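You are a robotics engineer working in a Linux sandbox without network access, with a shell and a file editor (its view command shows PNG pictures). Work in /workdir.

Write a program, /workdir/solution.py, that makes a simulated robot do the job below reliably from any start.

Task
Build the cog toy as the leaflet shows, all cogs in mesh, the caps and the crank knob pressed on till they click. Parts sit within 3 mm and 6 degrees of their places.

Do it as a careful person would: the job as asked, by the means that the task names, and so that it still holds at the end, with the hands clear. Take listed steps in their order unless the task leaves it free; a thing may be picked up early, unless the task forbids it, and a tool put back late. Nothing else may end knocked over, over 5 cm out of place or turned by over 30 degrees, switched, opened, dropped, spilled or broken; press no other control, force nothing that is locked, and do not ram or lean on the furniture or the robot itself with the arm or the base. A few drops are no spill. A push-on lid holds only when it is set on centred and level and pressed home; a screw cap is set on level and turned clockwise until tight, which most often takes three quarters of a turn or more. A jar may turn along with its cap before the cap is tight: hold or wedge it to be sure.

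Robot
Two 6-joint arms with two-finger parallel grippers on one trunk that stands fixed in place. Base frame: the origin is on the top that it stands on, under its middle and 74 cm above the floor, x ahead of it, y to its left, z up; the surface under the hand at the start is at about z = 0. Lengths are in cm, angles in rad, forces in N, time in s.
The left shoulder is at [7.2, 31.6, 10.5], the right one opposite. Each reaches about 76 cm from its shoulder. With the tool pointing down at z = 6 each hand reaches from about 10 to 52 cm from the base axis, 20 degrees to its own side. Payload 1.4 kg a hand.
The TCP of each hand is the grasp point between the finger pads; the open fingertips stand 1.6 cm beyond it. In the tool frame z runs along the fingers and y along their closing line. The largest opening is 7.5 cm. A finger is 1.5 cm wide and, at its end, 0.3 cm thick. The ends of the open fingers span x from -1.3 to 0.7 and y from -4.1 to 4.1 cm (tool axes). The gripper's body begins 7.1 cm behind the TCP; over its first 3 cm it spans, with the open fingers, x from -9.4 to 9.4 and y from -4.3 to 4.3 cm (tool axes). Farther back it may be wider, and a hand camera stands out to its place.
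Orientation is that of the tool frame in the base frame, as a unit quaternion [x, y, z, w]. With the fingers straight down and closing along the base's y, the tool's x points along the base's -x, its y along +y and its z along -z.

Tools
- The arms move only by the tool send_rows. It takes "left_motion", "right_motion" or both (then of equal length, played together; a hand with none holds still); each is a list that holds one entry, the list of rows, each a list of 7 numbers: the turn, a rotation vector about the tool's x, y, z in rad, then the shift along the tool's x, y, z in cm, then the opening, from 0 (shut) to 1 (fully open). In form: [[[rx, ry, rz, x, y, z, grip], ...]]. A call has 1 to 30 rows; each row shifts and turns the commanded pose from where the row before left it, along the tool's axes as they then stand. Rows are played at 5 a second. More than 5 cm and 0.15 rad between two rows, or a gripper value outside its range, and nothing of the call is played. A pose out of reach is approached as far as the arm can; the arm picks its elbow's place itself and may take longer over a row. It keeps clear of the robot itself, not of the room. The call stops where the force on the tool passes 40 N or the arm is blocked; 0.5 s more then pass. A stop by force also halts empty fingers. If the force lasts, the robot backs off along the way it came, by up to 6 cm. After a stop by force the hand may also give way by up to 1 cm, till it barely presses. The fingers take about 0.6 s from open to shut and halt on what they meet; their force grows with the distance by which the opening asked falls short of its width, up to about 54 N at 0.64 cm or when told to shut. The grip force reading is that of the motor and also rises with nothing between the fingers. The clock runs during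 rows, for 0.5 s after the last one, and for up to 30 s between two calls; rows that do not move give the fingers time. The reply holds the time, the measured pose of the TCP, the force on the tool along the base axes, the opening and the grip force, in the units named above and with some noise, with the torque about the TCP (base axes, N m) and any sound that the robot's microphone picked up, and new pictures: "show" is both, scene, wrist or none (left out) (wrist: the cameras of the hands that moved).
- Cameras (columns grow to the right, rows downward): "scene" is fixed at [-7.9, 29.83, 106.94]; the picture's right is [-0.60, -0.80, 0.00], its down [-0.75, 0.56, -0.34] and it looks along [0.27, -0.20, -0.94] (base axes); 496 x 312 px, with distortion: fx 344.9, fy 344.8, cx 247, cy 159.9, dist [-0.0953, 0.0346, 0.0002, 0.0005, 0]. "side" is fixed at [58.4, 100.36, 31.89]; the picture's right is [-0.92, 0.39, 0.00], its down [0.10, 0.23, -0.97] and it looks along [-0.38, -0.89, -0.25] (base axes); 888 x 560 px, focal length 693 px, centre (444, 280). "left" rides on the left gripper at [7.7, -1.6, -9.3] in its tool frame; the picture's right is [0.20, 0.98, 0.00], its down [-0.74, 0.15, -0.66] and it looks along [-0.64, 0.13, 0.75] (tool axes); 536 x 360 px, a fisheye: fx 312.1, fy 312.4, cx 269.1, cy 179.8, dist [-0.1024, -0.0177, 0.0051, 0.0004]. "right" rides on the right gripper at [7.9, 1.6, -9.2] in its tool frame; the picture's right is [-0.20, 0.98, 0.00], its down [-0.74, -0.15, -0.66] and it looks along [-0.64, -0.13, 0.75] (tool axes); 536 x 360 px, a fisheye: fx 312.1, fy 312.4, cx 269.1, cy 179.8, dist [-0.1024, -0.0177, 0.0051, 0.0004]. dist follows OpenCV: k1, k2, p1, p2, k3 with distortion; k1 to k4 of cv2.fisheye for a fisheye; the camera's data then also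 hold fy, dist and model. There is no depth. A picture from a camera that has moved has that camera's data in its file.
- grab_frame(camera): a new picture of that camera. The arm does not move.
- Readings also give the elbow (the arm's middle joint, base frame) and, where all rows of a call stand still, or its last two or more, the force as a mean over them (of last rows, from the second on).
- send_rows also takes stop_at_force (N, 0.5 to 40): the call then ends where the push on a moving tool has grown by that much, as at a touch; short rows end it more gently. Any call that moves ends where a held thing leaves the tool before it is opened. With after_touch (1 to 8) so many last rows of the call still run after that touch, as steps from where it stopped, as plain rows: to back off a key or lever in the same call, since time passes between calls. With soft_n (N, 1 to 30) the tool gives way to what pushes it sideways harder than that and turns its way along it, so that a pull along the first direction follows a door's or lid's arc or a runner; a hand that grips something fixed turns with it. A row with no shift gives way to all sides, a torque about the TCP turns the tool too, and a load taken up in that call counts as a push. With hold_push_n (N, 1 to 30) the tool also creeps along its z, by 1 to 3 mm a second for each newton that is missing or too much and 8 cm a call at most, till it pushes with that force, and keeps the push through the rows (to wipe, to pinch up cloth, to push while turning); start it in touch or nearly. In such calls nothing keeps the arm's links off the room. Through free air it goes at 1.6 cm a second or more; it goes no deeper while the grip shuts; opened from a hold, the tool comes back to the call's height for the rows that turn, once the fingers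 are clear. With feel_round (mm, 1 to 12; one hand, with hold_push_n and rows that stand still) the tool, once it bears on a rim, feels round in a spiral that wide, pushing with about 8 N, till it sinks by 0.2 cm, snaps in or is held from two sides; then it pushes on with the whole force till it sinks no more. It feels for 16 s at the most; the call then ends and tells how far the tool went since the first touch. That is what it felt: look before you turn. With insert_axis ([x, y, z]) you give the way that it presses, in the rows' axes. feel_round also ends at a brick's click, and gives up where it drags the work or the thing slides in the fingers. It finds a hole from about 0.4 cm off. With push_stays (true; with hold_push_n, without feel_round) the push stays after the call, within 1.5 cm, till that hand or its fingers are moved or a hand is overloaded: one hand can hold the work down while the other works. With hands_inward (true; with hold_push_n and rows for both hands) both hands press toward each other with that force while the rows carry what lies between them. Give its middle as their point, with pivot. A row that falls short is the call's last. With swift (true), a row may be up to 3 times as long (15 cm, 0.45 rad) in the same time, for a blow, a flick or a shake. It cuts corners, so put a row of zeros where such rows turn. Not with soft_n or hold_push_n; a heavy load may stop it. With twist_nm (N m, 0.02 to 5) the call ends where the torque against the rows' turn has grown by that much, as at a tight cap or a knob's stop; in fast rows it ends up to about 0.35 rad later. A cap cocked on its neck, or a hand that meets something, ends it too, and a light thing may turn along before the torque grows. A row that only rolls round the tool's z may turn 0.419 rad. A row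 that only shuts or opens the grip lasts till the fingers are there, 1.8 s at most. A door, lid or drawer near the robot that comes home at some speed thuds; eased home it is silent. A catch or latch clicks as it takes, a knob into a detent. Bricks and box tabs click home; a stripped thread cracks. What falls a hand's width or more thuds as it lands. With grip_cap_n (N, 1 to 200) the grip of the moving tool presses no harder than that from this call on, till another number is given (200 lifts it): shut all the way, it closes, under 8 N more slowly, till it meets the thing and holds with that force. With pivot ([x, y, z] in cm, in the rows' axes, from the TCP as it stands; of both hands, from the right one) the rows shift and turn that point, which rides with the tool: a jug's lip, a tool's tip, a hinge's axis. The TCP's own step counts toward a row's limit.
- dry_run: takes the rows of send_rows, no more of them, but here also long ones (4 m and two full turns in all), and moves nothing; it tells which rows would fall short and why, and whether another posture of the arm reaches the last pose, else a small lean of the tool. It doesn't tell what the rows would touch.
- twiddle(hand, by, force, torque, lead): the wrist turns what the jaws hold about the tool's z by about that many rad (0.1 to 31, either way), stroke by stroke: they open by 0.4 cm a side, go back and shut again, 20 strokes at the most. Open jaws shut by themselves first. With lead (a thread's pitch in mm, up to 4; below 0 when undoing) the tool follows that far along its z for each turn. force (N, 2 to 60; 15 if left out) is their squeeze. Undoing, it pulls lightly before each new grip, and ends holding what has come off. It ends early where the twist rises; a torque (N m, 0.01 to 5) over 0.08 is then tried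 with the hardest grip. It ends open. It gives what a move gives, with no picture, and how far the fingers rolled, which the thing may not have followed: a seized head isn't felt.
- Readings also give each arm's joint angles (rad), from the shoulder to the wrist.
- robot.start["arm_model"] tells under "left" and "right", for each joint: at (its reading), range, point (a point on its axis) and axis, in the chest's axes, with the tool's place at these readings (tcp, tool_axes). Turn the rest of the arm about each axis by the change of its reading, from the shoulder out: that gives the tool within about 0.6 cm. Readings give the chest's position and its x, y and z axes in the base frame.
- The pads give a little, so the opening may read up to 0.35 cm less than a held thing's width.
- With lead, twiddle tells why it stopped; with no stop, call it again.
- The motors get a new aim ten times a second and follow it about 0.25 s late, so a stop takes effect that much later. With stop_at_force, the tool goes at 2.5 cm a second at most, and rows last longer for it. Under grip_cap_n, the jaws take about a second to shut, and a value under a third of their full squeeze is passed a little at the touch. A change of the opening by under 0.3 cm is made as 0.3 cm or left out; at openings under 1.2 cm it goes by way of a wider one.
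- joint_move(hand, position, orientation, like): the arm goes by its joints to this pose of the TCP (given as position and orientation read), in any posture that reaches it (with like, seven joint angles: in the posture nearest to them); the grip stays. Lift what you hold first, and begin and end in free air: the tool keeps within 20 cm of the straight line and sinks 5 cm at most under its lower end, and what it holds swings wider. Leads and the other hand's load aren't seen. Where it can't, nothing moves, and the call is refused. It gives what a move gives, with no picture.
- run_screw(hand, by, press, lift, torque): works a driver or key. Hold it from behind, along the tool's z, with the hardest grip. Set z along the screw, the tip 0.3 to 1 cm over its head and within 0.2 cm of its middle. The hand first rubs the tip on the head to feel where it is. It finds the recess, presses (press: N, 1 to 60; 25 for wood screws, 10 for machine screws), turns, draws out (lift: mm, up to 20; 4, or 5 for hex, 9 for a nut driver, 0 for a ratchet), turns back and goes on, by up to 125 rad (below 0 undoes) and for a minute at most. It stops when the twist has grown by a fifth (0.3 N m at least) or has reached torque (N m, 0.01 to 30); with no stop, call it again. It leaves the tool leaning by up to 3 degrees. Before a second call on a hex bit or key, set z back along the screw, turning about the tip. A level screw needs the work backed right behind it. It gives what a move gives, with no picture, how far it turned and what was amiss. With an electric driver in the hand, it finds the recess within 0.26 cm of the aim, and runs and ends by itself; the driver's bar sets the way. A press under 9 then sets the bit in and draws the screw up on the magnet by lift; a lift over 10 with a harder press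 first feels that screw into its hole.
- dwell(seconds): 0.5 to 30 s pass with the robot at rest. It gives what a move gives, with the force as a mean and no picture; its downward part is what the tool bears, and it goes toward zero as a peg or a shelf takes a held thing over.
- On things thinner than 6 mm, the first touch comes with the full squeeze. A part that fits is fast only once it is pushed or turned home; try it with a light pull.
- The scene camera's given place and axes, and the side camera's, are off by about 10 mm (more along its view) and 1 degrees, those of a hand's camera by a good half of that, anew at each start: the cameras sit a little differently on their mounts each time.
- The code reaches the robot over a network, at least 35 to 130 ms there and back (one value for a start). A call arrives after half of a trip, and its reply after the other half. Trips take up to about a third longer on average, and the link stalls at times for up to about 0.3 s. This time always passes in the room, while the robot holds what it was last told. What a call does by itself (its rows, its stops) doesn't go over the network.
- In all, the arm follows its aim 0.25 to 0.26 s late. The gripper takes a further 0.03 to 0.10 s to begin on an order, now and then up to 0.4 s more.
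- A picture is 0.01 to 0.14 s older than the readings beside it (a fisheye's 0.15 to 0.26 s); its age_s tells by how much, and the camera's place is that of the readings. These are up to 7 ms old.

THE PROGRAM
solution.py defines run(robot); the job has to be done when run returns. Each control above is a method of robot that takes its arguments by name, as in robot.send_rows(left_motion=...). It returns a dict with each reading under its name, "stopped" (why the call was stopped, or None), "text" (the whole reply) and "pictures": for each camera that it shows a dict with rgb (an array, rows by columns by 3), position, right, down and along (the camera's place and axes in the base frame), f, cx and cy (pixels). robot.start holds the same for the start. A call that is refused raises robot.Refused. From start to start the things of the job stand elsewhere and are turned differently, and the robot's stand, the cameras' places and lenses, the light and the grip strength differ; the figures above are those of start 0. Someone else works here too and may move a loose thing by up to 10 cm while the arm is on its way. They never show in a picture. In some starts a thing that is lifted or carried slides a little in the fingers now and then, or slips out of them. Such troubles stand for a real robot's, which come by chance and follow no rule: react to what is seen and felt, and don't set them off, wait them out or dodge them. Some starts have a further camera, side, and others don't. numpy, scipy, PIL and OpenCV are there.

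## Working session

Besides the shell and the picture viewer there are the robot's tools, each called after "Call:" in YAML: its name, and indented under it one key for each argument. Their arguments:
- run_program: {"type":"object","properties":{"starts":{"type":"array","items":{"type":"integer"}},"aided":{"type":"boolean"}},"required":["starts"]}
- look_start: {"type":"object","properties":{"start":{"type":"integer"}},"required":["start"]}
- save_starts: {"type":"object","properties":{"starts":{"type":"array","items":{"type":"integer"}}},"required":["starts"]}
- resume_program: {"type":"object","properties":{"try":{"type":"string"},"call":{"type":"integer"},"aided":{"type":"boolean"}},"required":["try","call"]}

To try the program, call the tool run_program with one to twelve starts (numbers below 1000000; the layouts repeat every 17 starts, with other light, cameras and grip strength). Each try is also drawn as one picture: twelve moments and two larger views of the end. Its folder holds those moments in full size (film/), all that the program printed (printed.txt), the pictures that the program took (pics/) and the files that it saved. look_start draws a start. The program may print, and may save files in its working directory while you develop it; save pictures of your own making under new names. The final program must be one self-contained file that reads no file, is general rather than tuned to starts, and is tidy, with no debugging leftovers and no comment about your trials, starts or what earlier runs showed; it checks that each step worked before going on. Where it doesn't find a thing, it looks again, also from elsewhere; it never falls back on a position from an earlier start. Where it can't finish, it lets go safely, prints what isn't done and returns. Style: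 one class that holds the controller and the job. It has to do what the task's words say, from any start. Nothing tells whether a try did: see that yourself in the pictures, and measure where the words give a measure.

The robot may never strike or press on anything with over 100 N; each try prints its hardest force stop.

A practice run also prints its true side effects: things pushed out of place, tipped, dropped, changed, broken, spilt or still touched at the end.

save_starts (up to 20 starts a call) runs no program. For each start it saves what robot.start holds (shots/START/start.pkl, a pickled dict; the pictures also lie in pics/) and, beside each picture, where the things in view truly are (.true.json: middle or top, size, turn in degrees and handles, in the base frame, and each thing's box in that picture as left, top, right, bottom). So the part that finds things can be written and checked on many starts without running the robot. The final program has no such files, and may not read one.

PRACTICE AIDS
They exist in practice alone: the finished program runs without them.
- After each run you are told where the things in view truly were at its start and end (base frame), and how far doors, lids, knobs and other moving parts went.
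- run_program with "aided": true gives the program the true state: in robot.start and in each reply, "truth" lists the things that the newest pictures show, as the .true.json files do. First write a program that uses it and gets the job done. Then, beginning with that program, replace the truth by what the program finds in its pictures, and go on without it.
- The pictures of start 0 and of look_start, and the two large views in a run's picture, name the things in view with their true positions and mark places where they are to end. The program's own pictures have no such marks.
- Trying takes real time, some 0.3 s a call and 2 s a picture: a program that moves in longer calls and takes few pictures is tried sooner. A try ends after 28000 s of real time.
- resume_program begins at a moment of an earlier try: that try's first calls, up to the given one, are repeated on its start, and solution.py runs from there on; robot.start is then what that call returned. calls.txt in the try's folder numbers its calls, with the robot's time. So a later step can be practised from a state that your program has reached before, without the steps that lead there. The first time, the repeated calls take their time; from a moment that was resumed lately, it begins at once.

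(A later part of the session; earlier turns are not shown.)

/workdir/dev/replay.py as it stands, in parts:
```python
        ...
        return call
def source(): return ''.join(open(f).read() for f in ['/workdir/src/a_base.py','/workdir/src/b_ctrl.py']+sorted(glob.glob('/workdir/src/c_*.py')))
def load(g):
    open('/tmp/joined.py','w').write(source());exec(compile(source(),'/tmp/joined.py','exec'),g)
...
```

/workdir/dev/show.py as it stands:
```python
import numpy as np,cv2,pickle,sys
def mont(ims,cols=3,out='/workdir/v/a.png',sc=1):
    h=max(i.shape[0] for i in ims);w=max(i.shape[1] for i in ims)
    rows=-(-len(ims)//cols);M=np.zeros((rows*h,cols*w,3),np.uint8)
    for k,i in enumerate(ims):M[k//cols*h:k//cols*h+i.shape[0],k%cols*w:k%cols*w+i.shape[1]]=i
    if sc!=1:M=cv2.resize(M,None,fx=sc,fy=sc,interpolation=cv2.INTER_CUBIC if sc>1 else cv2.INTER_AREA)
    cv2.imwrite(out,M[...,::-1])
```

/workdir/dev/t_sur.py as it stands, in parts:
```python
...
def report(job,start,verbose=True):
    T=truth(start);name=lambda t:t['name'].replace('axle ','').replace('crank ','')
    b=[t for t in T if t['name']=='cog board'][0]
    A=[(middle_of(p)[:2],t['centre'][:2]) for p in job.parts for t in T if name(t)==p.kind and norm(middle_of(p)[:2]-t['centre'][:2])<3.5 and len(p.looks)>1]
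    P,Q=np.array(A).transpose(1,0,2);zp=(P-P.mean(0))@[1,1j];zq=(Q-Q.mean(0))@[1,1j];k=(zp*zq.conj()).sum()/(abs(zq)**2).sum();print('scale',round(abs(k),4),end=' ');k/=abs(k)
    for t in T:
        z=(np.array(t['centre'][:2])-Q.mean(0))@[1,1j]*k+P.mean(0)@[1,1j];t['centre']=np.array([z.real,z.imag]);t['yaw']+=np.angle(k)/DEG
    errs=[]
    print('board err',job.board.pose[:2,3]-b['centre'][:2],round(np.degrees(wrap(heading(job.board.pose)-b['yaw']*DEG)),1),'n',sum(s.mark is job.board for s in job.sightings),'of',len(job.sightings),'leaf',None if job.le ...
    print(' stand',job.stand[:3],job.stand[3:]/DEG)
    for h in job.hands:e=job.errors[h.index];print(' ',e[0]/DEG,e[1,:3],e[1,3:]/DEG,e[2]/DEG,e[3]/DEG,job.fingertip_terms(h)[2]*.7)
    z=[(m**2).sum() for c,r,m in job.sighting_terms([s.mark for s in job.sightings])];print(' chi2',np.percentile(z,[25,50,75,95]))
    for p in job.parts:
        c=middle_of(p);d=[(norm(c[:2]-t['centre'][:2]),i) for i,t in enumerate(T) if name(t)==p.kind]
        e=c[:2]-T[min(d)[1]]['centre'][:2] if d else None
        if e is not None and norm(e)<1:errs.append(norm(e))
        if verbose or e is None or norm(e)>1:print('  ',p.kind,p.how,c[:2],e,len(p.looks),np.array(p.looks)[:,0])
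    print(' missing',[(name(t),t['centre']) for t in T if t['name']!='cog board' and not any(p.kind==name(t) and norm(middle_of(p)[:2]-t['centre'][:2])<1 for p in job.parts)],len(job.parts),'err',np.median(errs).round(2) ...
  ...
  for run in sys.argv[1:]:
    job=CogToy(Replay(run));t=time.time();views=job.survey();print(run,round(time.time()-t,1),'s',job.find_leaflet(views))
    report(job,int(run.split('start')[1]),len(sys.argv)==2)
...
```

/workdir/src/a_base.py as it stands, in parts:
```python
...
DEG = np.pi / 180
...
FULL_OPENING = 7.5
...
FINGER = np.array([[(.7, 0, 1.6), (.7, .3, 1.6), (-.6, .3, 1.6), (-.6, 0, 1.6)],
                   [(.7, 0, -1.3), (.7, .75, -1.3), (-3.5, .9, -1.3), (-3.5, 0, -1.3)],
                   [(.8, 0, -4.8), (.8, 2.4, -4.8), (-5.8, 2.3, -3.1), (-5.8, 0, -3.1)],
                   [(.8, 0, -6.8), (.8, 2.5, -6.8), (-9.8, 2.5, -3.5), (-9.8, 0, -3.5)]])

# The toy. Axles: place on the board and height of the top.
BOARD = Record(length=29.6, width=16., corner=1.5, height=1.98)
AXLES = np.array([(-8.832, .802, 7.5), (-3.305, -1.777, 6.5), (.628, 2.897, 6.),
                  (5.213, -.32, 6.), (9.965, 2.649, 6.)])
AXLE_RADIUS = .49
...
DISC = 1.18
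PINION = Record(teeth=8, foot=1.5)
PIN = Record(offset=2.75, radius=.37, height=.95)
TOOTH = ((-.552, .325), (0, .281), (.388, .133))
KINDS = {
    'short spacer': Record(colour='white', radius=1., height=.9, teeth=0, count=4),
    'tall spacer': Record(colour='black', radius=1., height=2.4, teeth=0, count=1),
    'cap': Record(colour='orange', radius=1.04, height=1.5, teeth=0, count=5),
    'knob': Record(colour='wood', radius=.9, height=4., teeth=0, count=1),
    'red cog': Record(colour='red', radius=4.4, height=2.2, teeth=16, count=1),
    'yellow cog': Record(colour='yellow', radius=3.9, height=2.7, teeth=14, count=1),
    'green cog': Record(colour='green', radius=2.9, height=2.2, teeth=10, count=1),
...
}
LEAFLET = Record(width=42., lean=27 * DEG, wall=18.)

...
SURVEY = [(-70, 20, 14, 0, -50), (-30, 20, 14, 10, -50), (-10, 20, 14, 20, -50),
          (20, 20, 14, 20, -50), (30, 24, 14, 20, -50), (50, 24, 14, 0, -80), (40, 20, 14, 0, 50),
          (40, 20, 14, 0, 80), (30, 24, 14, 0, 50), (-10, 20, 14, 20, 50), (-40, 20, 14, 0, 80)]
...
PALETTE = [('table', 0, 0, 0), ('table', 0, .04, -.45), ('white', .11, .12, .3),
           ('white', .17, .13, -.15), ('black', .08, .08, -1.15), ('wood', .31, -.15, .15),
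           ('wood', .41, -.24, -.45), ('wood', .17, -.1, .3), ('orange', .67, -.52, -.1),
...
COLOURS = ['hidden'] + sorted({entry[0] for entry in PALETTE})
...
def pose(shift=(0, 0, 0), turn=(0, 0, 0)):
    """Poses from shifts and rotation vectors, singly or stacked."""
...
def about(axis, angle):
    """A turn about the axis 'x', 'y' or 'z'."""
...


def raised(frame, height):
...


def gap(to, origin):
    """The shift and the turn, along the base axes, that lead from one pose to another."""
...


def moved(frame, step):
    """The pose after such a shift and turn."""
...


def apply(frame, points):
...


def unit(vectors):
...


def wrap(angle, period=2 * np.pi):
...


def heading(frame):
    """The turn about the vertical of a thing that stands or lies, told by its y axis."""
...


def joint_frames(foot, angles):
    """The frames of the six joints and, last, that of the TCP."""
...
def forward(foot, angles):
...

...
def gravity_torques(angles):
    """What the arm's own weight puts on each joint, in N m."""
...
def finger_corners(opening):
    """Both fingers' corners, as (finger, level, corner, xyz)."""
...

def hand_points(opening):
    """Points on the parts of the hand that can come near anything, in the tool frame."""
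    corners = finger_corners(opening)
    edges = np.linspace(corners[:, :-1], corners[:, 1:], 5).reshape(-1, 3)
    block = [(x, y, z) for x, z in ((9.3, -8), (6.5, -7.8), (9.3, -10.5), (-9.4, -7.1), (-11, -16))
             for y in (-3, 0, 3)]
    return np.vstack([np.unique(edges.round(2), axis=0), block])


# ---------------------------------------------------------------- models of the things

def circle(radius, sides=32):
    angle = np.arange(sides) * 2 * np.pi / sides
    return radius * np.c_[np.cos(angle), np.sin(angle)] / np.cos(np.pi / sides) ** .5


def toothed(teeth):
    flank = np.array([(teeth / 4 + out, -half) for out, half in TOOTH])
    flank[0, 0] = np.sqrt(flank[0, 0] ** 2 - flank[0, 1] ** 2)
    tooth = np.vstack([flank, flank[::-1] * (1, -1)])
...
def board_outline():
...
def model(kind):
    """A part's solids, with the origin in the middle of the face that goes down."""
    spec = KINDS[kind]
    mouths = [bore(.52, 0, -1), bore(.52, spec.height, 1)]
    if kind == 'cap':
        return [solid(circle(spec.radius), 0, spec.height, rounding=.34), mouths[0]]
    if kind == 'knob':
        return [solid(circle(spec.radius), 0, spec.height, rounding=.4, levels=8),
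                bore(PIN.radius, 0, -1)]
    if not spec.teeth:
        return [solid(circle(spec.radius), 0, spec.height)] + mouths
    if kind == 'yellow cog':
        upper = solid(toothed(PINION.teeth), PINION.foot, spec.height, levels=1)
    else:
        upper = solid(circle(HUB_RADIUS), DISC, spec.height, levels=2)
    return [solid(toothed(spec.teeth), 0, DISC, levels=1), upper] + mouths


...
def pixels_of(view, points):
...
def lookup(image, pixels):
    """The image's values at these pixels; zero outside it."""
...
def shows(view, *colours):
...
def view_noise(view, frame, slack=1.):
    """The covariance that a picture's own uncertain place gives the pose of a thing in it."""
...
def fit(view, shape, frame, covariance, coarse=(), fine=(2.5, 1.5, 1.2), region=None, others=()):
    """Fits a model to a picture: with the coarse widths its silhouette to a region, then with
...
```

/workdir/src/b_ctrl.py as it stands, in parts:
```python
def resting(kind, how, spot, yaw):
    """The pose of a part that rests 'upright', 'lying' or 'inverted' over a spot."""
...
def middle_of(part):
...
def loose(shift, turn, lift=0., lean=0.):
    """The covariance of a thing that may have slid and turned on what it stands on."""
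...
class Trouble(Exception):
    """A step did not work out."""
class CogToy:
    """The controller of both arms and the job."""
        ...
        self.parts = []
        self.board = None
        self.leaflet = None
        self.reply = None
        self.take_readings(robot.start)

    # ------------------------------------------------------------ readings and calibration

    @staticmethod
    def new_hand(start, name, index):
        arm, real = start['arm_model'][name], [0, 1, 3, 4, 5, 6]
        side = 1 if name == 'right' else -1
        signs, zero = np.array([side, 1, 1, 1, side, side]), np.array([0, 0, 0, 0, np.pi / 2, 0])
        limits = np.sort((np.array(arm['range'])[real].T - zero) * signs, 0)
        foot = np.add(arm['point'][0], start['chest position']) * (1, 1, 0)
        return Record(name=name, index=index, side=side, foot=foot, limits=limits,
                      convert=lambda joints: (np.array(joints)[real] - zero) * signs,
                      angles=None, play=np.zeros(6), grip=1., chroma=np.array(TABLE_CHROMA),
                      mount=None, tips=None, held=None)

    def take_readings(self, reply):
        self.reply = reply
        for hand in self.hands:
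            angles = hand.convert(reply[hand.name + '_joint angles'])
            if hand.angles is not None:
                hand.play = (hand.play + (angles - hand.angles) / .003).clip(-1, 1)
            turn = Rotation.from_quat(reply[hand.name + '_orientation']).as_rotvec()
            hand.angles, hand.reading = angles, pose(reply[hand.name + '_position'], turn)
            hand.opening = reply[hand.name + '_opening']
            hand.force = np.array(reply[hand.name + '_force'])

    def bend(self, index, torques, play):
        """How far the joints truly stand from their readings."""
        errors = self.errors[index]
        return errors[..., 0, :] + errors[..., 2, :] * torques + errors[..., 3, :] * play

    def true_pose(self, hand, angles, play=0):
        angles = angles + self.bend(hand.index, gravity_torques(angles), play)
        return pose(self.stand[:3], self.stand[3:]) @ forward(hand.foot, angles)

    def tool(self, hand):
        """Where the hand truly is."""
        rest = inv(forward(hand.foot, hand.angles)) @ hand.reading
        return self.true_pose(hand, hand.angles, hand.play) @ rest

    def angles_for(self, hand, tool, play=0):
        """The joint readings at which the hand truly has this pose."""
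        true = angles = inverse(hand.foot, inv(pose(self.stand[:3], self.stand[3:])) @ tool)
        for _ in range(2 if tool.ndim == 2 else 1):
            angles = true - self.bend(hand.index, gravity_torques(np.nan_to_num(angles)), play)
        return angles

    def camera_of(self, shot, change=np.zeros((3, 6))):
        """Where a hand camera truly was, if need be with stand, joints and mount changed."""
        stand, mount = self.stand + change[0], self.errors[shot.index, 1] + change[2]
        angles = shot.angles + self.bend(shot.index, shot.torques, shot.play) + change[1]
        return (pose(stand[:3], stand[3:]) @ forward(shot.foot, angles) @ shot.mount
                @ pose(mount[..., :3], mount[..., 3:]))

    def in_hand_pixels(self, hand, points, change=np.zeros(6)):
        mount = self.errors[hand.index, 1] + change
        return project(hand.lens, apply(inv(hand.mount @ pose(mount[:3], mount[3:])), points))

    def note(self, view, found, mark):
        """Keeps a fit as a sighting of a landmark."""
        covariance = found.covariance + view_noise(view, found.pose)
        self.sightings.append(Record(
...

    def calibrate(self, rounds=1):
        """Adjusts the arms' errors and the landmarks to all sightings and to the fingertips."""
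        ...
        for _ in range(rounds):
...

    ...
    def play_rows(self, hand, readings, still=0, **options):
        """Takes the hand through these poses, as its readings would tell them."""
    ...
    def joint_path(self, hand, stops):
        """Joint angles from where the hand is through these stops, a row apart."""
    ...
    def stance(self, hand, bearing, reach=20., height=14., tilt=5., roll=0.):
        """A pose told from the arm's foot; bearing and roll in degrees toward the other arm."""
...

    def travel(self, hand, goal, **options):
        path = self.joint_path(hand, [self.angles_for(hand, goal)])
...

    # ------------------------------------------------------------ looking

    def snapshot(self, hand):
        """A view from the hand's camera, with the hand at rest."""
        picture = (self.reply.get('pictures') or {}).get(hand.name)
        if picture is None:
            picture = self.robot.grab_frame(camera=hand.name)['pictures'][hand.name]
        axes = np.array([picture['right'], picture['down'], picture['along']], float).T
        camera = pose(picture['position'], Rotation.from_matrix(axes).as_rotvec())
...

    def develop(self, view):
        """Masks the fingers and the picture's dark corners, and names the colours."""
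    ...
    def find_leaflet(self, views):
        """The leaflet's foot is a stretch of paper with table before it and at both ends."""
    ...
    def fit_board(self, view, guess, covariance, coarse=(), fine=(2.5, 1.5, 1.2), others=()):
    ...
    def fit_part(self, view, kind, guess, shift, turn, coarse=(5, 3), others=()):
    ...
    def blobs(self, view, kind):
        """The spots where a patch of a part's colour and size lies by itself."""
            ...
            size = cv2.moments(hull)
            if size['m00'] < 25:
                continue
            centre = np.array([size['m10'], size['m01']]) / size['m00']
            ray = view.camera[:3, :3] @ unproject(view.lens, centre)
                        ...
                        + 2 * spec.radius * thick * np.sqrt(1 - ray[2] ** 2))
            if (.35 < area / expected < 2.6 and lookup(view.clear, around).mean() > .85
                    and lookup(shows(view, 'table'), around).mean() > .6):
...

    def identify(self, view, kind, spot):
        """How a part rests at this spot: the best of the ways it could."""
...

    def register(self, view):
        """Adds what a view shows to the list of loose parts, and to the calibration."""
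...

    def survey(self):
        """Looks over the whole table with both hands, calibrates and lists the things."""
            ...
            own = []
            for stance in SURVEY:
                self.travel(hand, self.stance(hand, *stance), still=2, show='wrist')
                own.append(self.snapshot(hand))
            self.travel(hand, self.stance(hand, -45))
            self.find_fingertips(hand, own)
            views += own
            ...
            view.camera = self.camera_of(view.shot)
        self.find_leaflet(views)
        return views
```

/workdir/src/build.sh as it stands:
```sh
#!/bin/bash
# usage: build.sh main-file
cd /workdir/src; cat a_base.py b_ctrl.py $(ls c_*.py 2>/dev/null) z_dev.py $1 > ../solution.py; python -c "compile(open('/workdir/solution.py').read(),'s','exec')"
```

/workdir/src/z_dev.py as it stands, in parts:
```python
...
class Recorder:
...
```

View /workdir/v/a.png

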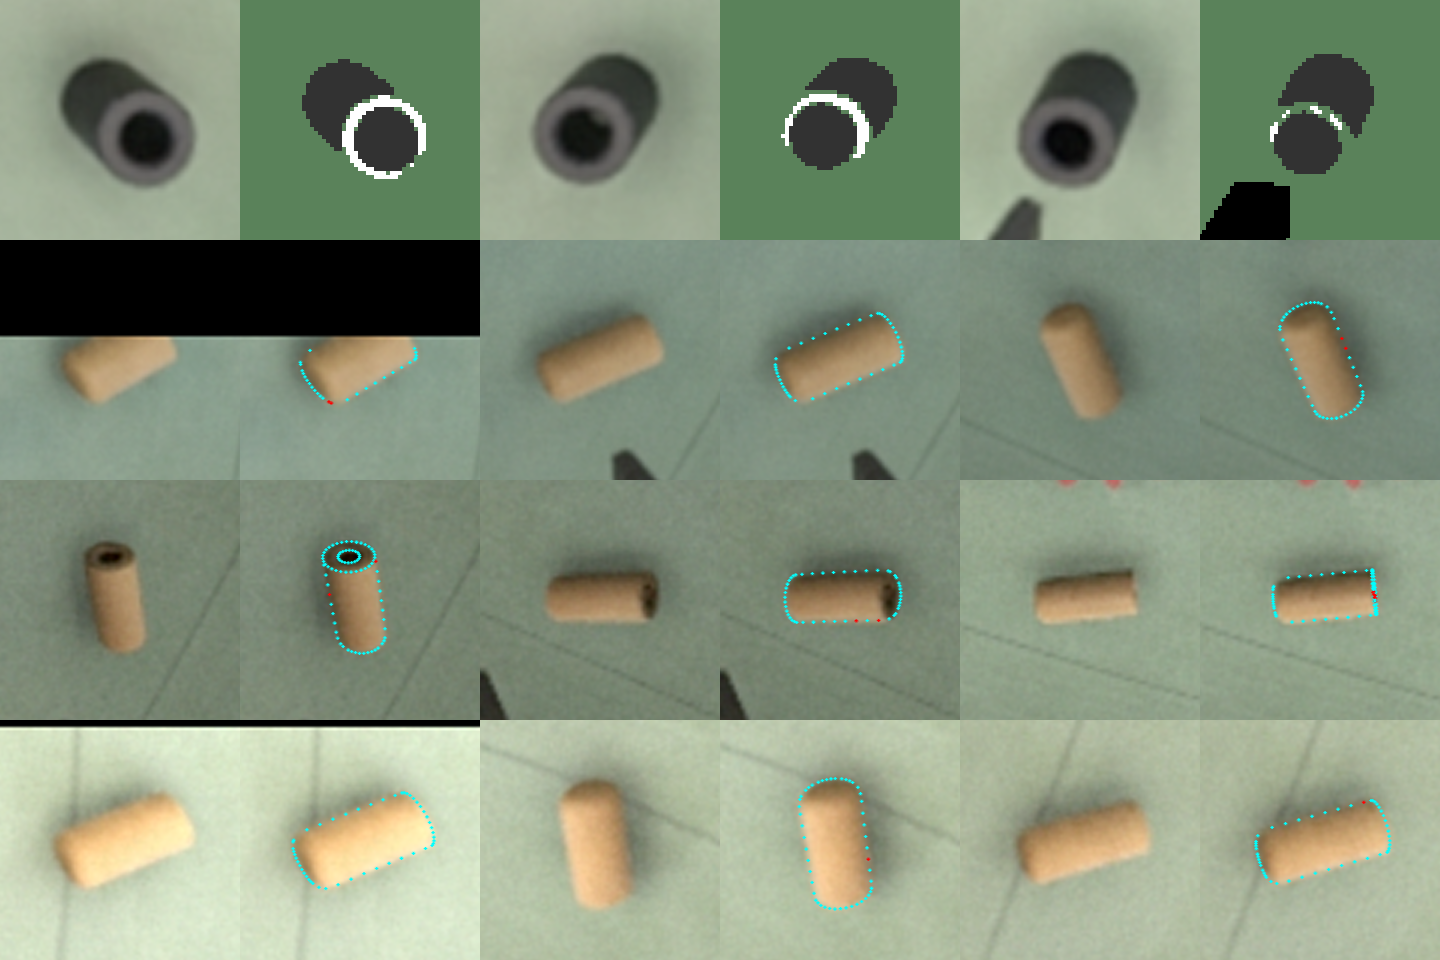

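```bash
cd /workdir/src; python - <<'E'
s=open('a_base.py').read()
s=s.replace("('black', .08, .08, -1.15), ('wood', .31, -.15, .15),","('black', .08, .08, -1.15), ('black', .17, .18, -.65),\n           ('wood', .31, -.15, .15),")
s=s.replace("rounding=.4, levels=8","rounding=.3, levels=8")
a=s.index("def hand_points");b=s.index("# ---------------------------------------------------------------- models")
s=s[:a]+'''def hand_points(opening):
    """Points on the hand in the tool frame, each with the room to be kept below it."""
    corners = finger_corners(opening)
    flank = np.linspace(corners[:, :, 1], corners[:, :, 2], 4, axis=2)
    corners = np.concatenate([corners[:, :, [0, 3]], flank], 2)
    edges = np.linspace(corners[:, :-1], corners[:, 1:], 4, endpoint=False).reshape(-1, 3)
    block = [(x, y, z) for x, z, half in ((9.4, -8, 3), (6.5, -7.6, 3), (9.4, -10.5, 3), (-9.4, -9, 4))
             for y in (-half, 0, half)]
    points = np.vstack([edges, corners[:, -1].reshape(-1, 3), block])
    return np.c_[points, (.2 * (1.6 - points[:, 2])).clip(0, .6)]


def wrist_points(frames):
    """Points on the wrist's motor, which stands out behind the roll axis, and on its sides."""
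    return apply(frames[3], np.array([(-8.5, y, z) for y in (-3, 3) for z in (3.5, 11)]
                                     + [(-4, 0, 0), (0, -4.5, 7), (0, 4.5, 7)], float))


'''+s[b:]
s=s.replace("""# The toy. Axles""","""PAD = np.array([.08, 0, 1.15])
TRANSIT = 9.3
CELL, MAP_CORNER, MAP_SIZE = .25, np.array([-30, -100]), (800, 520)

# The toy. Axles""")
s=s.replace("radius=1., height=.9, teeth=0, count=4)","radius=1., height=.9, teeth=0, width=2., tips=.12)")
s=s.replace("radius=1., height=2.4, teeth=0, count=1)","radius=1., height=2.4, teeth=0, width=2., tips=1.)")
s=s.replace("height=1.5, teeth=0, count=5)","height=1.5, teeth=0, width=2.08, tips=.25)")
s=s.replace("height=4., teeth=0, count=1)","height=4., teeth=0, width=1.8, tips=2.2)")
s=s.replace("teeth=14, count=1)","teeth=14, width=4.78, tips=1.5)").replace("count=1)","width=2.52, tips=1.36)")
s=s.replace("KINDS = {","# Width is where the fingers hold a part, and tips how high above its foot they end.\nKINDS = {")
s=s.replace("LEAFLET = Record(","""# The leaflet's steps: the part, its axle and the height at which it ends.
SEAT = BOARD.height + .9
STEPS = ([('short spacer', axle, BOARD.height) for axle in (1, 2, 3, 4)]
         + [('tall spacer', 0, BOARD.height), ('green cog', 2, SEAT), ('yellow cog', 1, SEAT),
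            ('blue cog', 3, SEAT), ('purple cog', 4, SEAT), ('red cog', 0, BOARD.height + 2.4)]
         + [('cap', axle, AXLES[axle, 2] - .8) for axle in range(5)]
         + [('knob', 0, BOARD.height + 2.4 + DISC)])
LEAFLET = Record(""")
s=s.replace("LEAFLET = Record(Record(","LEAFLET = Record(")
open('a_base.py','w').write(s)

s=open('b_ctrl.py').read()
a=s.index("    def travel(");b=s.index("    # ------------------------------------------------------------ looking")
s=s[:a]+'''    def heights(self, without=None):
        """A map of how high the things on the table stand, each a little wider than it is."""
        ground = np.zeros(MAP_SIZE, np.float32)

        def block(outline, top):
            patch = cv2.fillPoly(np.zeros(MAP_SIZE, np.uint8),
                                 [np.int32((outline[:, :2] - MAP_CORNER) / CELL + .5)], 1)
            np.maximum(ground, top, out=ground, where=patch > 0)

        def post(spot, radius, top):
            block(circle(radius + .55, 16) + spot[:2], top)

        post(np.zeros(2), 6, 60)
        for hand in self.hands:
            post(hand.foot, 5, 16)
            block(hand.foot[:2] + np.array([(-1, -1), (-1, 1), (1, 1), (1, -1)]) * (3.8, 10.4), .6)
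        if self.leaflet is not None:
            cells = np.dstack(np.indices(MAP_SIZE)[::-1]) * CELL + MAP_CORNER - self.leaflet[:2, 3]
            behind, along = np.moveaxis(cells @ self.leaflet[:2, :2], 2, 0)
            slope = ((behind + .8) / np.tan(LEAFLET.lean)).clip(0, 29)
            ground += np.where(behind > LEAFLET.wall, 80,
                               slope * (np.abs(along) < LEAFLET.width / 2 + 1.5))
        if self.board:
            rim = board_outline() + .4 * np.sign(board_outline())
            block(apply(self.board.pose, np.c_[rim, 0 * rim[:, 0]]), BOARD.height)
            for top in apply(self.board.pose, AXLES):
                post(top, AXLE_RADIUS, top[2])
        for part in self.parts:
            spec, middle = KINDS[part.kind], middle_of(part)
            if part.kind == 'red cog':
                pin = apply(part.pose, np.array([(PIN.offset, 0, DISC + PIN.height)]))[0]
                post(pin, PIN.radius, pin[2])
            if part is without:
                continue
            if spec.teeth and part.how == 'upright':
                post(middle, spec.radius, part.pose[2, 3] + DISC)
                post(middle, spec.width / 2, part.pose[2, 3] + spec.height)
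            elif part.how == 'lying':
                for end in apply(part.pose, np.outer((.1, .5, .9), (0, 0, spec.height))):
                    post(end, spec.radius, end[2] + spec.radius)
            else:
                post(middle, spec.radius, middle[2] + spec.height / 2)
        return ground

    def room(self, hand, angles, ground, opening, load=None):
        """The least height to spare under the hand, and under what it carries, at these readings."""
        points = hand_points(opening)
        if load is not None:
            spec = KINDS[load.kind]
            rims = [(x, y, z) for x, y in np.vstack([circle(spec.radius, 12), circle(spec.radius / 2, 6)])
                    for z in (0, spec.height)]
            points = np.vstack([points, np.c_[apply(load.in_hand, np.array(rims)), np.zeros(len(rims))]])
        angles = angles + self.bend(hand.index, gravity_torques(angles), 0)
        stand = pose(self.stand[:3], self.stand[3:])
        frames = [stand @ frame for frame in joint_frames(hand.foot, angles)]
        spots = apply(frames[-1], points[:, :3]) - points[:, 3:] * (0, 0, 1)
        spots = np.concatenate([spots, wrist_points(frames)], -2)
        return (spots[..., 2] - lookup(ground, (spots[..., :2] - MAP_CORNER) / CELL)).min(-1)

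    @staticmethod
    def leeway(hand, angles):
        """How far the tightest joint is from its limit."""
        return np.nan_to_num(np.minimum(angles - hand.limits[0], hand.limits[1] - angles).min(-1),
                             nan=-1)

    def overhead(self, hand, angles):
        """Joint angles straight above these, high enough to cross the table."""
        tool = self.true_pose(hand, angles)
        rise = max(0., TRANSIT + 3.2 - tool[2, 3])
        outward = np.array([np.cos(angles[0]), np.sin(angles[0]), 0])
        steps = np.array([(*(-pull * outward[:2]), rise, *(lean * np.cross(outward, (0, 0, 1))))
                          for pull in (0, 2, 4, 7) for lean in np.arange(0, 41, 5) * DEG])
        options = self.angles_for(hand, moved(tool, steps))
        fine = self.leeway(hand, options) > 3 * DEG
        return options[fine.argmax()] if fine.any() else angles

    def travel(self, hand, goal, tucked=False, **options):
        """Goes to a pose by the shortest of a few ways that keeps clear of all things."""
        there = self.angles_for(hand, goal)
        if self.leeway(hand, there) < 0:
            raise Trouble('a pose is out of reach')
        up, down = (self.overhead(hand, angles) for angles in (hand.angles, there))
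        folded = self.angles_for(hand, self.stance(hand, 0))
        tucks = [np.r_[angles[0], folded[1:5], angles[5]] for angles in (up, down)]
        ways = [[there], [up, there], [down, there], [up, down, there], [up, tucks[0], there],
                [up, *tucks, down, there]][4 * tucked:]
        ground = self.heights(without=hand.held)
        paths = [self.joint_path(hand, way) for way in ways]
        spare = np.array([self.room(hand, np.linspace([hand.angles, *path[:-1]], path, 4)[1:], ground,
                                    max(hand.opening, hand.grip * FULL_OPENING), hand.held).min()
                          for path in paths])
        path = paths[np.argmax(spare >= min(spare.max() - .15, 1.2))]
        self.log('travel', hand.name, goal[:3, 3], spare)  #dbg
        if self.play_rows(hand, forward(hand.foot, path), **options):
            raise Trouble(self.reply['stopped'])

    def glide(self, hand, goal, stride=1., **options):
        """Goes to a pose along a straight line."""
        here = self.tool(hand)
        step = gap(goal, here)
        count = int(max(norm(step[:3]) / stride, norm(step[3:]) / .1)) + 1
        poses = moved(here, np.outer(np.arange(1, count + 1) / count, step))
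        angles = np.array([self.angles_for(hand, each, hand.play) for each in poses])
        if self.leeway(hand, angles).min() < 0:
            raise Trouble('a pose is out of reach')
        stopped = self.play_rows(hand, forward(hand.foot, angles), **options)
        miss = gap(self.tool(hand), goal)  #dbg
        self.log('  glide', step[:3], 'miss', miss[:3], miss[3:] / DEG, 'F', hand.force, 'op', hand.opening, stopped or '', [k + str(v) for k, v in self.reply.items() if not k.startswith(('left_', 'right_', 'chest', 'right joints', 'left joints')) and k not in ('text', 'pictures', 'time', 'stopped', 'truth')] or '')  #dbg
        return stopped

    def settle(self, hand, goal, within=.04, tries=6):
        """Works against the joints' friction until the readings agree with a pose."""
        for _ in range(tries):
            miss = gap(self.tool(hand), goal)
            if norm(miss * (1, 1, .4, 2, 2, 2)) < within:
                break
            if self.glide(hand, goal):
                raise Trouble(self.reply['stopped'])

    def set_grip(self, hand, opening, **options):
        hand.grip = float(np.clip(opening / FULL_OPENING, 0, 1))
        self.play_rows(hand, [], **{'still': 1, **options})

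    def park(self, hand):
        goal = self.stance(hand, -45, 19)
        if norm(gap(goal, self.tool(hand))[:3]) > 4:
            self.travel(hand, goal)

    def log(self, *words):  #dbg
        print(self.robot.calls, *words, file=LOG, flush=True)  #dbg

'''+s[b:]
s=s.replace("""    def snapshot(self, hand):
        \"\"\"A view from the hand's camera, with the hand at rest.\"\"\"
        picture = (self.reply.get('pictures') or {}).get(hand.name)
        if picture is None:
            picture = self.robot.grab_frame(camera=hand.name)['pictures'][hand.name]
""","""    def snapshot(self, hand):
        \"\"\"A view from the hand's camera, with the hand at rest.\"\"\"
        if hand.name not in (self.reply.get('pictures') or {}):
            self.play_rows(hand, [], still=1, show='wrist')
        picture = self.reply['pictures'][hand.name]
""")
s=s.replace("""            for stance in SURVEY:
                self.travel(hand, self.stance(hand, *stance), still=2, show='wrist')
                own.append(self.snapshot(hand))
            self.travel(hand, self.stance(hand, -45))
""","""            for stance in SURVEY:
                self.travel(hand, self.stance(hand, *stance), not own, still=2, show='wrist')
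                own.append(self.snapshot(hand))
            self.park(hand)
""")
s=s.replace("""            if size['m00'] < 25:
                continue
""","""            if size['m00'] < 25 or lookup(patch, (outline[:, 0] + outline[:, 0].mean(0) / 5) / 1.2).mean() < .5:
                continue
""")
s=s.replace("""            if (.35 < area / expected < 2.6 and""","""            on_foot = any((np.abs(spot - hand.foot)[:2] < (4, 10.5)).all() for hand in self.hands)
            if (.35 < area / expected < 2.6 and not on_foot and""")
a=s.index("    def register(");b=s.index("    def survey(")
s=s[:a]+'''    @staticmethod
    def bore_vote(view, kind, frame):
        """Above zero where the end that faces the camera is open or closed as this pose has it."""
        spec = KINDS[kind]
        toward = apply(inv(frame), view.camera[None, :3, 3])[0] - (0, 0, spec.height / 2)
        end = spec.height * (toward[2] > 0)
        rings = [pixels_of(view, apply(frame, np.c_[circle(radius, 12), np.full(12, end)]))
                 for radius in (.12, .68)]
        facing = abs(unit(toward)[2]) - .25
        if kind not in ('cap', 'knob') or facing < 0 or not lookup(view.clear, rings[0]).all():
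            return 0.
        centre, rim = (np.median(lookup(view.rgb[..., 0], ring)) for ring in rings)
        return np.clip((.78 - centre / rim) * 5, -1, 1) * (-1 if end else 1) * facing * 20 / norm(toward)

    def take_sighting(self, view, part, found):
        """Notes a fit of a loose part; the part is turned end for end if its bore says so."""
        spec = KINDS[part.kind]
        period = 2 * np.pi / (spec.teeth or 2)
        turn = heading(found.pose) - heading(part.pose)
        if spec.teeth or part.how == 'lying':
            middle = pose(middle_of(Record(kind=part.kind, pose=found.pose)))
            if abs(wrap(turn, period) - turn) > 1e-6 and part.how == 'lying':
                found.offset = None
            found.pose = middle @ about('z', wrap(turn, period) - turn) @ inv(middle) @ found.pose
        part.looks += found.support
        part.votes += self.bore_vote(view, part.kind, found.pose)
        if part.votes < 0:
            flip = pose((0, 0, spec.height)) @ about('x' if part.how == 'lying' else 'y', np.pi)
            part.how = {'upright': 'inverted', 'inverted': 'upright'}.get(part.how, part.how)
            flip = flip @ about('z', np.pi * (part.how == 'lying')) @ about('z', np.pi * (part.how == 'lying'))
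            part.pose, found.pose, part.votes = part.pose @ flip, found.pose @ flip, -part.votes
        if part.kind == 'red cog':
            self.find_pin(view, part, found)
        if part.how == 'upright':
            self.note(view, found, part.mark)

    def find_pin(self, view, part, found):
        """Turns the red cog's pose by whole teeth so that its pin is where the picture has it."""
        turns = about('z', np.arange(16) * np.pi / 8)
        top = np.c_[circle(.15, 6) + (PIN.offset, 0), np.full(6, DISC + PIN.height - .15)]
        pixels = pixels_of(view, apply(found.pose @ turns, top))
        pale = np.log((lookup(view.rgb[..., 1], pixels) + 4) / (lookup(view.rgb[..., 0], pixels) + 4)).mean(1)
        clear = lookup(view.clear, pixels).all(1)
        if clear.sum() > 5:
            part.pin += clear * (pale - np.median(pale[clear]) - .15)
        best = part.pin.argmax()
        part.pin = np.roll(part.pin, -best)
        part.pose, found.pose = part.pose @ turns[best], found.pose @ turns[best]

    def new_part(self, kind, how, frame):
        part = Record(kind=kind, how=how, pose=frame, looks=0., votes=0., pin=np.zeros(16), axle=None,
                      mark=None)
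        self.put_at(part, frame)
        self.parts.append(part)
        return part

    @staticmethod
    def put_at(part, frame):
        part.pose = frame
        level = resting(part.kind, part.how, middle_of(part) * (1, 1, 0), heading(frame))
        part.mark = Record(pose=level)

    def register(self, view):
        """Adds what a view shows to the list of loose parts, and to the calibration."""
        view.camera = self.camera_of(view.shot)
        for kind in KINDS:
            for spot in self.blobs(view, kind):
                found = self.identify(view, kind, spot)
                if not found or found.support < .68 or found.share < .7:
                    continue
                middle = middle_of(Record(kind=kind, pose=found.pose))
                same = [part for part in self.parts if part.kind == kind
                        and norm(middle_of(part) - middle) < 1.9]
                self.take_sighting(view, same[0] if same else self.new_part(kind, found.how, found.pose), found)

'''+s[b:]
s=s.replace("""        self.find_leaflet(views)
        return views""","""        self.find_leaflet(views)
        for part in self.parts:
            if part.how == 'upright':
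                part.pose = part.mark.pose @ about('z', heading(part.pose) - heading(part.mark.pose))
        self.log('survey', [(p.kind, p.how, middle_of(p)[:2], round(p.looks, 1), round(float(p.votes), 1)) for p in self.parts])  #dbg
        return views""")
open('b_ctrl.py','w').write(s)
E
cat > c_job.py <<'E'

    # ------------------------------------------------------------ planning

    @staticmethod
    def grasps(part, tilts):
        """Tool poses that would hold a part where it rests, with their tilts and widths."""
        spec, lying = KINDS[part.kind], part.how == 'lying'
        count = 2 if lying else PINION.teeth if part.kind == 'yellow cog' else 24
        yaw, tilt = (each.ravel() for each in np.meshgrid(
            heading(part.pose) + np.arange(count) * 2 * np.pi / count, np.multiply(tilts, DEG)))
        tip = FINGER[0] - PAD
        drop = (np.outer(np.cos(tilt), tip[:, 2]) + np.outer(np.sin(tilt), tip[:, 0])).max(1)
        foot = middle_of(part) - (0, 0, spec.radius if lying else spec.height / 2)
        tools = (raised(pose(foot), drop + (.15 if lying else spec.tips)) @ about('z', yaw)
                 @ about('y', np.pi - tilt) @ pose(-PAD))
        return tools, tilt

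    def effort(self, hand, tools, rise, ground, opening):
        """How awkward it is to come down to these poses from so far above; infinite if impossible."""
        cost = np.full(len(tools), np.inf)
        low = self.angles_for(hand, tools)
        which = np.flatnonzero(self.leeway(hand, low) > 2.5 * DEG)
        if len(which):
            low, high = low[which], self.angles_for(hand, raised(tools[which], rise))
            leeway = np.minimum(self.leeway(hand, low), self.leeway(hand, high))
            room = self.room(hand, low, ground, opening)
            wide = self.room(hand, low, ground, opening + 1.5)
            value = 2 * np.exp(-leeway / (4 * DEG)) + .1 * low[:, 5] ** 2 + low[:, 4] ** 2 + .5 * (wide < -.1)
            cost[which] = np.where((leeway > 2.5 * DEG) & (room > -.1), value, np.inf)
        return cost

    def plan(self, part, goals, rise, tilts, hands=None):
        """The least awkward way for one hand to pick a part and bring it to one of these poses."""
        ground, opening = self.heights(without=part), KINDS[part.kind].width + 2
        tools, tilt = self.grasps(part, tilts)
        best = None
        for hand in hands or self.hands:
            picking = self.effort(hand, tools, 3.5, ground, opening) + (tilt / (18 * DEG)) ** 2
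            which = np.argsort(picking)[:np.isfinite(picking).sum()]
            if not len(which):
                continue
            holds = inv(part.pose) @ tools[which]
            placing = self.effort(hand, (goals[:, None] @ holds).reshape(-1, 4, 4), rise, ground, opening - 1)
            total = placing.reshape(len(goals), -1) + picking[which]
            goal, hold = np.unravel_index(total.argmin(), total.shape)
            if total.min() < (best.cost if best else np.inf):
                best = Record(cost=total.min(), hand=hand, hold=holds[hold], goal=goals[goal],
                              tilt=tilt[which[hold]])
        return best

    def look(self, hand):
        return self.develop(self.snapshot(hand))

    # ------------------------------------------------------------ handling

    def pick(self, part, plan):
        hand, spec = plan.hand, KINDS[part.kind]
        self.park(self.hands[1 - hand.index])
        hand.grip = min(1., (spec.width + 2) / FULL_OPENING)
        self.travel(hand, raised(part.pose @ plan.hold, 3.5), still=2, show='wrist')
        view = self.look(hand)
        found = self.fit_part(view, part.kind, part.pose, .4, .15 * (bool(spec.teeth) or part.how == 'lying'), (10, 6, 3))
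        if not found or found.support < .6:
            raise Trouble('the part is not where it was')
        self.log('hover', found.support, gap(found.pose, part.pose), np.sqrt(np.diag(found.spread))[:3])  #dbg
        self.take_sighting(view, part, found)
        self.calibrate()
        part.pose = self.camera_of(view.shot) @ inv(view.camera) @ found.pose
        self.log('  recal', gap(part.pose, found.pose)[:3], 'z', part.pose[2, 3])  #dbg
        goal = part.pose @ plan.hold
        self.glide(hand, raised(goal, 1))
        self.glide(hand, raised(goal, .4))
        self.glide(hand, goal)
        self.settle(hand, goal, .08, 3)
        self.set_grip(hand, 0)
        self.log('gripped', hand.opening, self.reply[hand.name + '_grasp_force'], hand.force)  #dbg
        if not -.45 < hand.opening - spec.width < .3:
            raise Trouble('the fingers missed')
        part.in_hand = inv(self.tool(hand)) @ part.pose
        part.in_hand[1, 3] = 0
        hand.held = part
        self.glide(hand, raised(self.tool(hand), 3.2))

    def measure_held(self, view, part):
        tool = self.tool(view.hand)
        guess = tool @ part.in_hand
        axes = np.kron(np.eye(2), tool[:3, :3])
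        spread = np.array([.15, .04, .08, .01, .02, .04 if KINDS[part.kind].teeth else 0])
        found = fit(view, self.models[part.kind], guess, axes * spread ** 2 @ axes.T, (6, 3),
                    region=shows(view, KINDS[part.kind].colour))
        self.log('held', found.support, found.count, gap(found.pose, guess) @ axes, np.sqrt(np.diag(axes.T @ found.spread @ axes)))  #dbg
        return inv(tool) @ found.pose

    def put_on(self, part, plan, axle, height):
        hand, spec, top = plan.hand, KINDS[part.kind], AXLES[axle, 2]
        goal = inv(self.board.pose) @ plan.goal
        board, in_hand = self.board.pose, part.in_hand

        def tool_at(z):
            return raised(board @ goal, z - goal[2, 3]) @ inv(in_hand)

        self.travel(hand, tool_at(top + 1.3), still=2, show='wrist')
        for z in (.7, .3):
            view = self.look(hand)
            in_hand = self.measure_held(view, part)
            others = [(self.models[part.kind], self.tool(hand) @ in_hand)]
            found = self.fit_board(view, self.board.pose, loose(.15, .01) + view_noise(view, board, 2), (6, 3), others=others)
            self.log('board', found.support, found.count, gap(found.pose, board), np.sqrt(np.diag(found.spread)))  #dbg
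            board = found.pose
            self.glide(hand, tool_at(top + z))
            self.settle(hand, tool_at(top + z))
        stopped = self.glide(hand, tool_at(top - .4), .2, stop_at_force=12)
        self.look(hand)
        if not stopped:
            end = max(height + .3, top - spec.height - .5) if not spec.teeth else height + .2
            if part.kind == 'cap':
                end = height - .3
            self.glide(hand, tool_at(end), .4, stop_at_force=35 if part.kind == 'cap' else 15)
        self.look(hand)
        self.set_grip(hand, spec.width + 1)
        hand.held = None
        part.pose, part.axle = self.board.pose @ goal, axle
        self.glide(hand, tool_at(top + 1.3))
        self.look(hand)
E
cat >> z_dev.py <<'E'


LOG = open('log.txt', 'w')
E
cat > m_exp.py <<'E'


def run(robot):
    job = CogToy(Recorder(robot))
    job.survey()
    done = set()
    for kind, axle, height in STEPS:
        if kind not in ('short spacer', 'tall spacer', 'green cog', 'cap', 'red cog'):
            continue
        if kind == 'cap' and axle not in (2, 0):
            continue
        goals = job.board.pose @ pose((*AXLES[axle, :2], max(height, AXLES[axle, 2] - KINDS[kind].height - .5) if 'spacer' in kind else height)) @ about('z', np.arange(24) * np.pi / 12)
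        plans = [(job.plan(p, goals, AXLES[axle, 2] + 1.3 - goals[0, 2, 3], (0, 10, 20, 30)), p) for p in job.parts if p.kind == kind and p.axle is None]
        plans = [(a, p) for a, p in plans if a]
        job.log('=====', kind, axle, [(a.hand.name, round(a.cost, 1), a.tilt / DEG) for a, p in plans])
        if plans:
            plan, part = min(plans, key=lambda x: x[0].cost)
            try:
                job.pick(part, plan)
                job.put_on(part, plan, axle, height)
            except Trouble as e:
                job.log('TROUBLE', e)
                job.set_grip(plan.hand, 5)
                plan.hand.held = None
                job.glide(plan.hand, raised(job.tool(plan.hand), 3))
    for hand in job.hands:
        job.park(hand)
E
./build.sh m_exp.py; cd ../dev; sed -i "s#^def load(g):#def load(g):\n    g['LOG']=open('/tmp/log.txt','w')#" replay.py; sed -i "s/len(p.looks)>1/p.looks>1/; s/len(p.looks),np.array(p.looks)\[:,0\]/round(p.looks,1),round(float(p.votes),2)/" t_sur.py; sed -i "s/    job=CogToy(Replay(run));t=/    job=CogToy(Replay(run));job.park=lambda h:job.play_rows(h,[],1);t=/" t_sur.py; python t_sur.py 007_start9 007_start22 007_start6 007_start24 | grep -v '^  \[\|stand\|chi2'; cat /tmp/log.txt | head -5
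```

```text
007_start9 3.8 s 2.383206367492676
scale 0.997 board err [0.03 0.05] -0.4 n 14 of 90 leaf (array([54., -5.]), 0)
   knob lying [ 41.67 -17.37] None 0.8 0.14
   knob lying [ 42.23 -35.15] None 3.8 0.21
 missing [] 17 err 0.11 0.33
007_start22 4.0 s 2.377139091491699
scale 1.0021 board err [ 0.01 -0.06] -0.2 n 15 of 78 leaf (array([ 54., -11.]), 0)
   knob lying [ 48.21 -54.41] None 0.8 0.01
   knob lying [ 35.15 -39.39] None 4.8 0.21
   knob lying [47.86  3.52] None 3.4 0.28
   knob lying [ 11.02 -15.3 ] None 1.4 0.22
 missing [] 19 err 0.09 0.16
0 travel left [12.84 48.8  14.  ] [10.34 10.34]
1 travel left [23.32 40.01 14.  ] [11.81 11.81 11.81 11.81 11.81 11.81]
2 travel left [25.7  33.48 14.  ] [11.28 11.28 11.28 11.28 11.28 11.28]
3 travel left [24.79 23.17 14.  ] [11.17 11.16 11.17 11.16 11.16 11.16]
4 travel left [26.78 18.01 14.  ] [11.28 11.28 11.28 11.28 11.28 11.28]Traceback (most recent call last):
  File "/workdir/dev/t_sur.py", line 26, in <module>
    job=CogToy(Replay(run));job.park=lambda h:job.play_rows(h,[],1);t=time.time();views=job.survey();print(run,round(time.time()-t,1),'s',job.find_leaflet(views))
                                                                                        ~~~~~~~~~~^^
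  File "/tmp/joined.py", line 1039, in survey
    self.travel(hand, self.stance(hand, *stance), not own, still=2, show='wrist')
    ~~~~~~~~~~~^^^^^^^^^^^^^^^^^^^^^^^^^^^^^^^^^^^^^^^^^^^^^^^^^^^^^^^^^^^^^^^^^^
  File "/tmp/joined.py", line 739, in travel
    raise Trouble(self.reply['stopped'])
Trouble: stopped in row 6 (left hand): the arm was blocked; the commanded pose is now the measured one
```

```bash
cd /workdir/src; python - <<'E'
s=open('b_ctrl.py').read()
s=s.replace("""            if size['m00'] < 25 or lookup(patch, (outline[:, 0] + outline[:, 0].mean(0) / 5) / 1.2).mean() < .5:
                continue
""","""            if size['m00'] < 25:
                continue
            inside = view.labels[cv2.fillConvexPoly(0 * patch, hull, 1) > 0]
            if (inside == COLOURS.index(spec.colour)).mean() < (.8 if kind == 'knob' else .45):
                continue
""")
open('b_ctrl.py','w').write(s)
E
./build.sh m_exp.py; cd ../dev; python t_sur.py 007_start9 007_start22 007_start24 | grep -v '^  \[\|stand\|chi2'
```

```text
007_start9 3.8 s 2.383206367492676
scale 0.997 board err [0.03 0.05] -0.4 n 14 of 90 leaf (array([54., -5.]), 0)
   knob lying [ 42.23 -35.15] None 3.8 0.21
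 missing [] 16 err 0.11 0.33
007_start22 3.8 s 2.377139091491699
scale 1.0021 board err [ 0.01 -0.06] -0.2 n 15 of 78 leaf (array([ 54., -11.]), 0)
   knob lying [ 35.15 -39.39] None 4.8 0.21
 missing [] 16 err 0.09 0.16
007_start24 3.7 s 2.3123092651367188
scale 1.0023 board err [0.01 0.05] -0.2 n 14 of 94 leaf (array([52.5, -1. ]), 0)
   knob lying [ 40.37 -36.71] None 3.9 0.49
 missing [] 16 err 0.08 0.13
```

Call:
run_program:
  starts: [9]

```text
start 9: the program ran to its end; ended at 359 s after 284 calls; force stops 0; side effects: none; picture: runs/008_start9/film.png
truly, at the start (base frame, cm): cog board middle [27.5, -3.9, 3.7], turned -87.0 degrees; red cog middle [32.7, -39.2, 1.1], turned 104.0 degrees; tall spacer middle [16.7, 33.6, 1.2], turned -10.0 degrees; yellow cog middle [37.9, 39.1, 1.4], turned 72.0 degrees; short spacer middle [4.5, 13.2, 0.5], turned -36.0 degrees; green cog middle [9.9, -13.4, 1.1], turned -93.0 degrees; short spacer middle [16.6, 23.3, 0.5], turned 51.0 degrees; blue cog middle [52.0, 31.0, 1.1], turned 118.0 degrees; short spacer middle [41.8, 4.5, 0.5], turned 29.0 degrees; purple cog middle [36.4, -24.4, 1.1], turned -158.0 degrees; short spacer middle [21.3, -42.8, 0.5], turned -12.0 degrees; axle cap middle [27.3, 16.6, 0.8], turned 179.0 degrees; axle cap middle [34.9, 14.6, 0.8], turned -74.0 degrees; axle cap middle [42.9, -6.9, 0.8], turned -154.0 degrees; axle cap middle [41.0, -15.9, 0.8], turned 56.0 degrees; axle cap middle [11.7, -21.1, 0.8], turned 131.0 degrees
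truly, at the end (base frame, cm): cog board middle [27.5, -3.9, 3.7], turned -87.0 degrees; red cog middle [27.9, 5.0, 5.5], turned -162.0 degrees; tall spacer middle [27.9, 4.9, 3.2], turned -122.0 degrees; yellow cog middle [37.9, 39.1, 1.4], turned 72.0 degrees; short spacer middle [30.4, -4.4, 2.5], turned -140.0 degrees; green cog middle [30.4, -4.4, 4.0], turned -150.0 degrees; short spacer middle [28.8, -16.1, 2.5], turned -53.0 degrees; blue cog middle [52.0, 31.0, 1.1], turned 118.0 degrees; short spacer middle [27.4, -9.1, 2.5], turned 3.0 degrees; purple cog middle [36.4, -24.4, 1.1], turned -158.0 degrees; short spacer middle [25.6, -0.6, 2.5], turned 94.0 degrees; axle cap middle [27.9, 5.0, 7.6], turned -149.0 degrees; axle cap middle [34.9, 14.6, 0.8], turned -74.0 degrees; axle cap middle [42.9, -6.9, 0.8], turned -154.0 degrees; axle cap middle [30.4, -4.4, 6.1], turned 87.0 degrees; axle cap middle [11.7, -21.1, 0.8], turned 131.0 degrees
```

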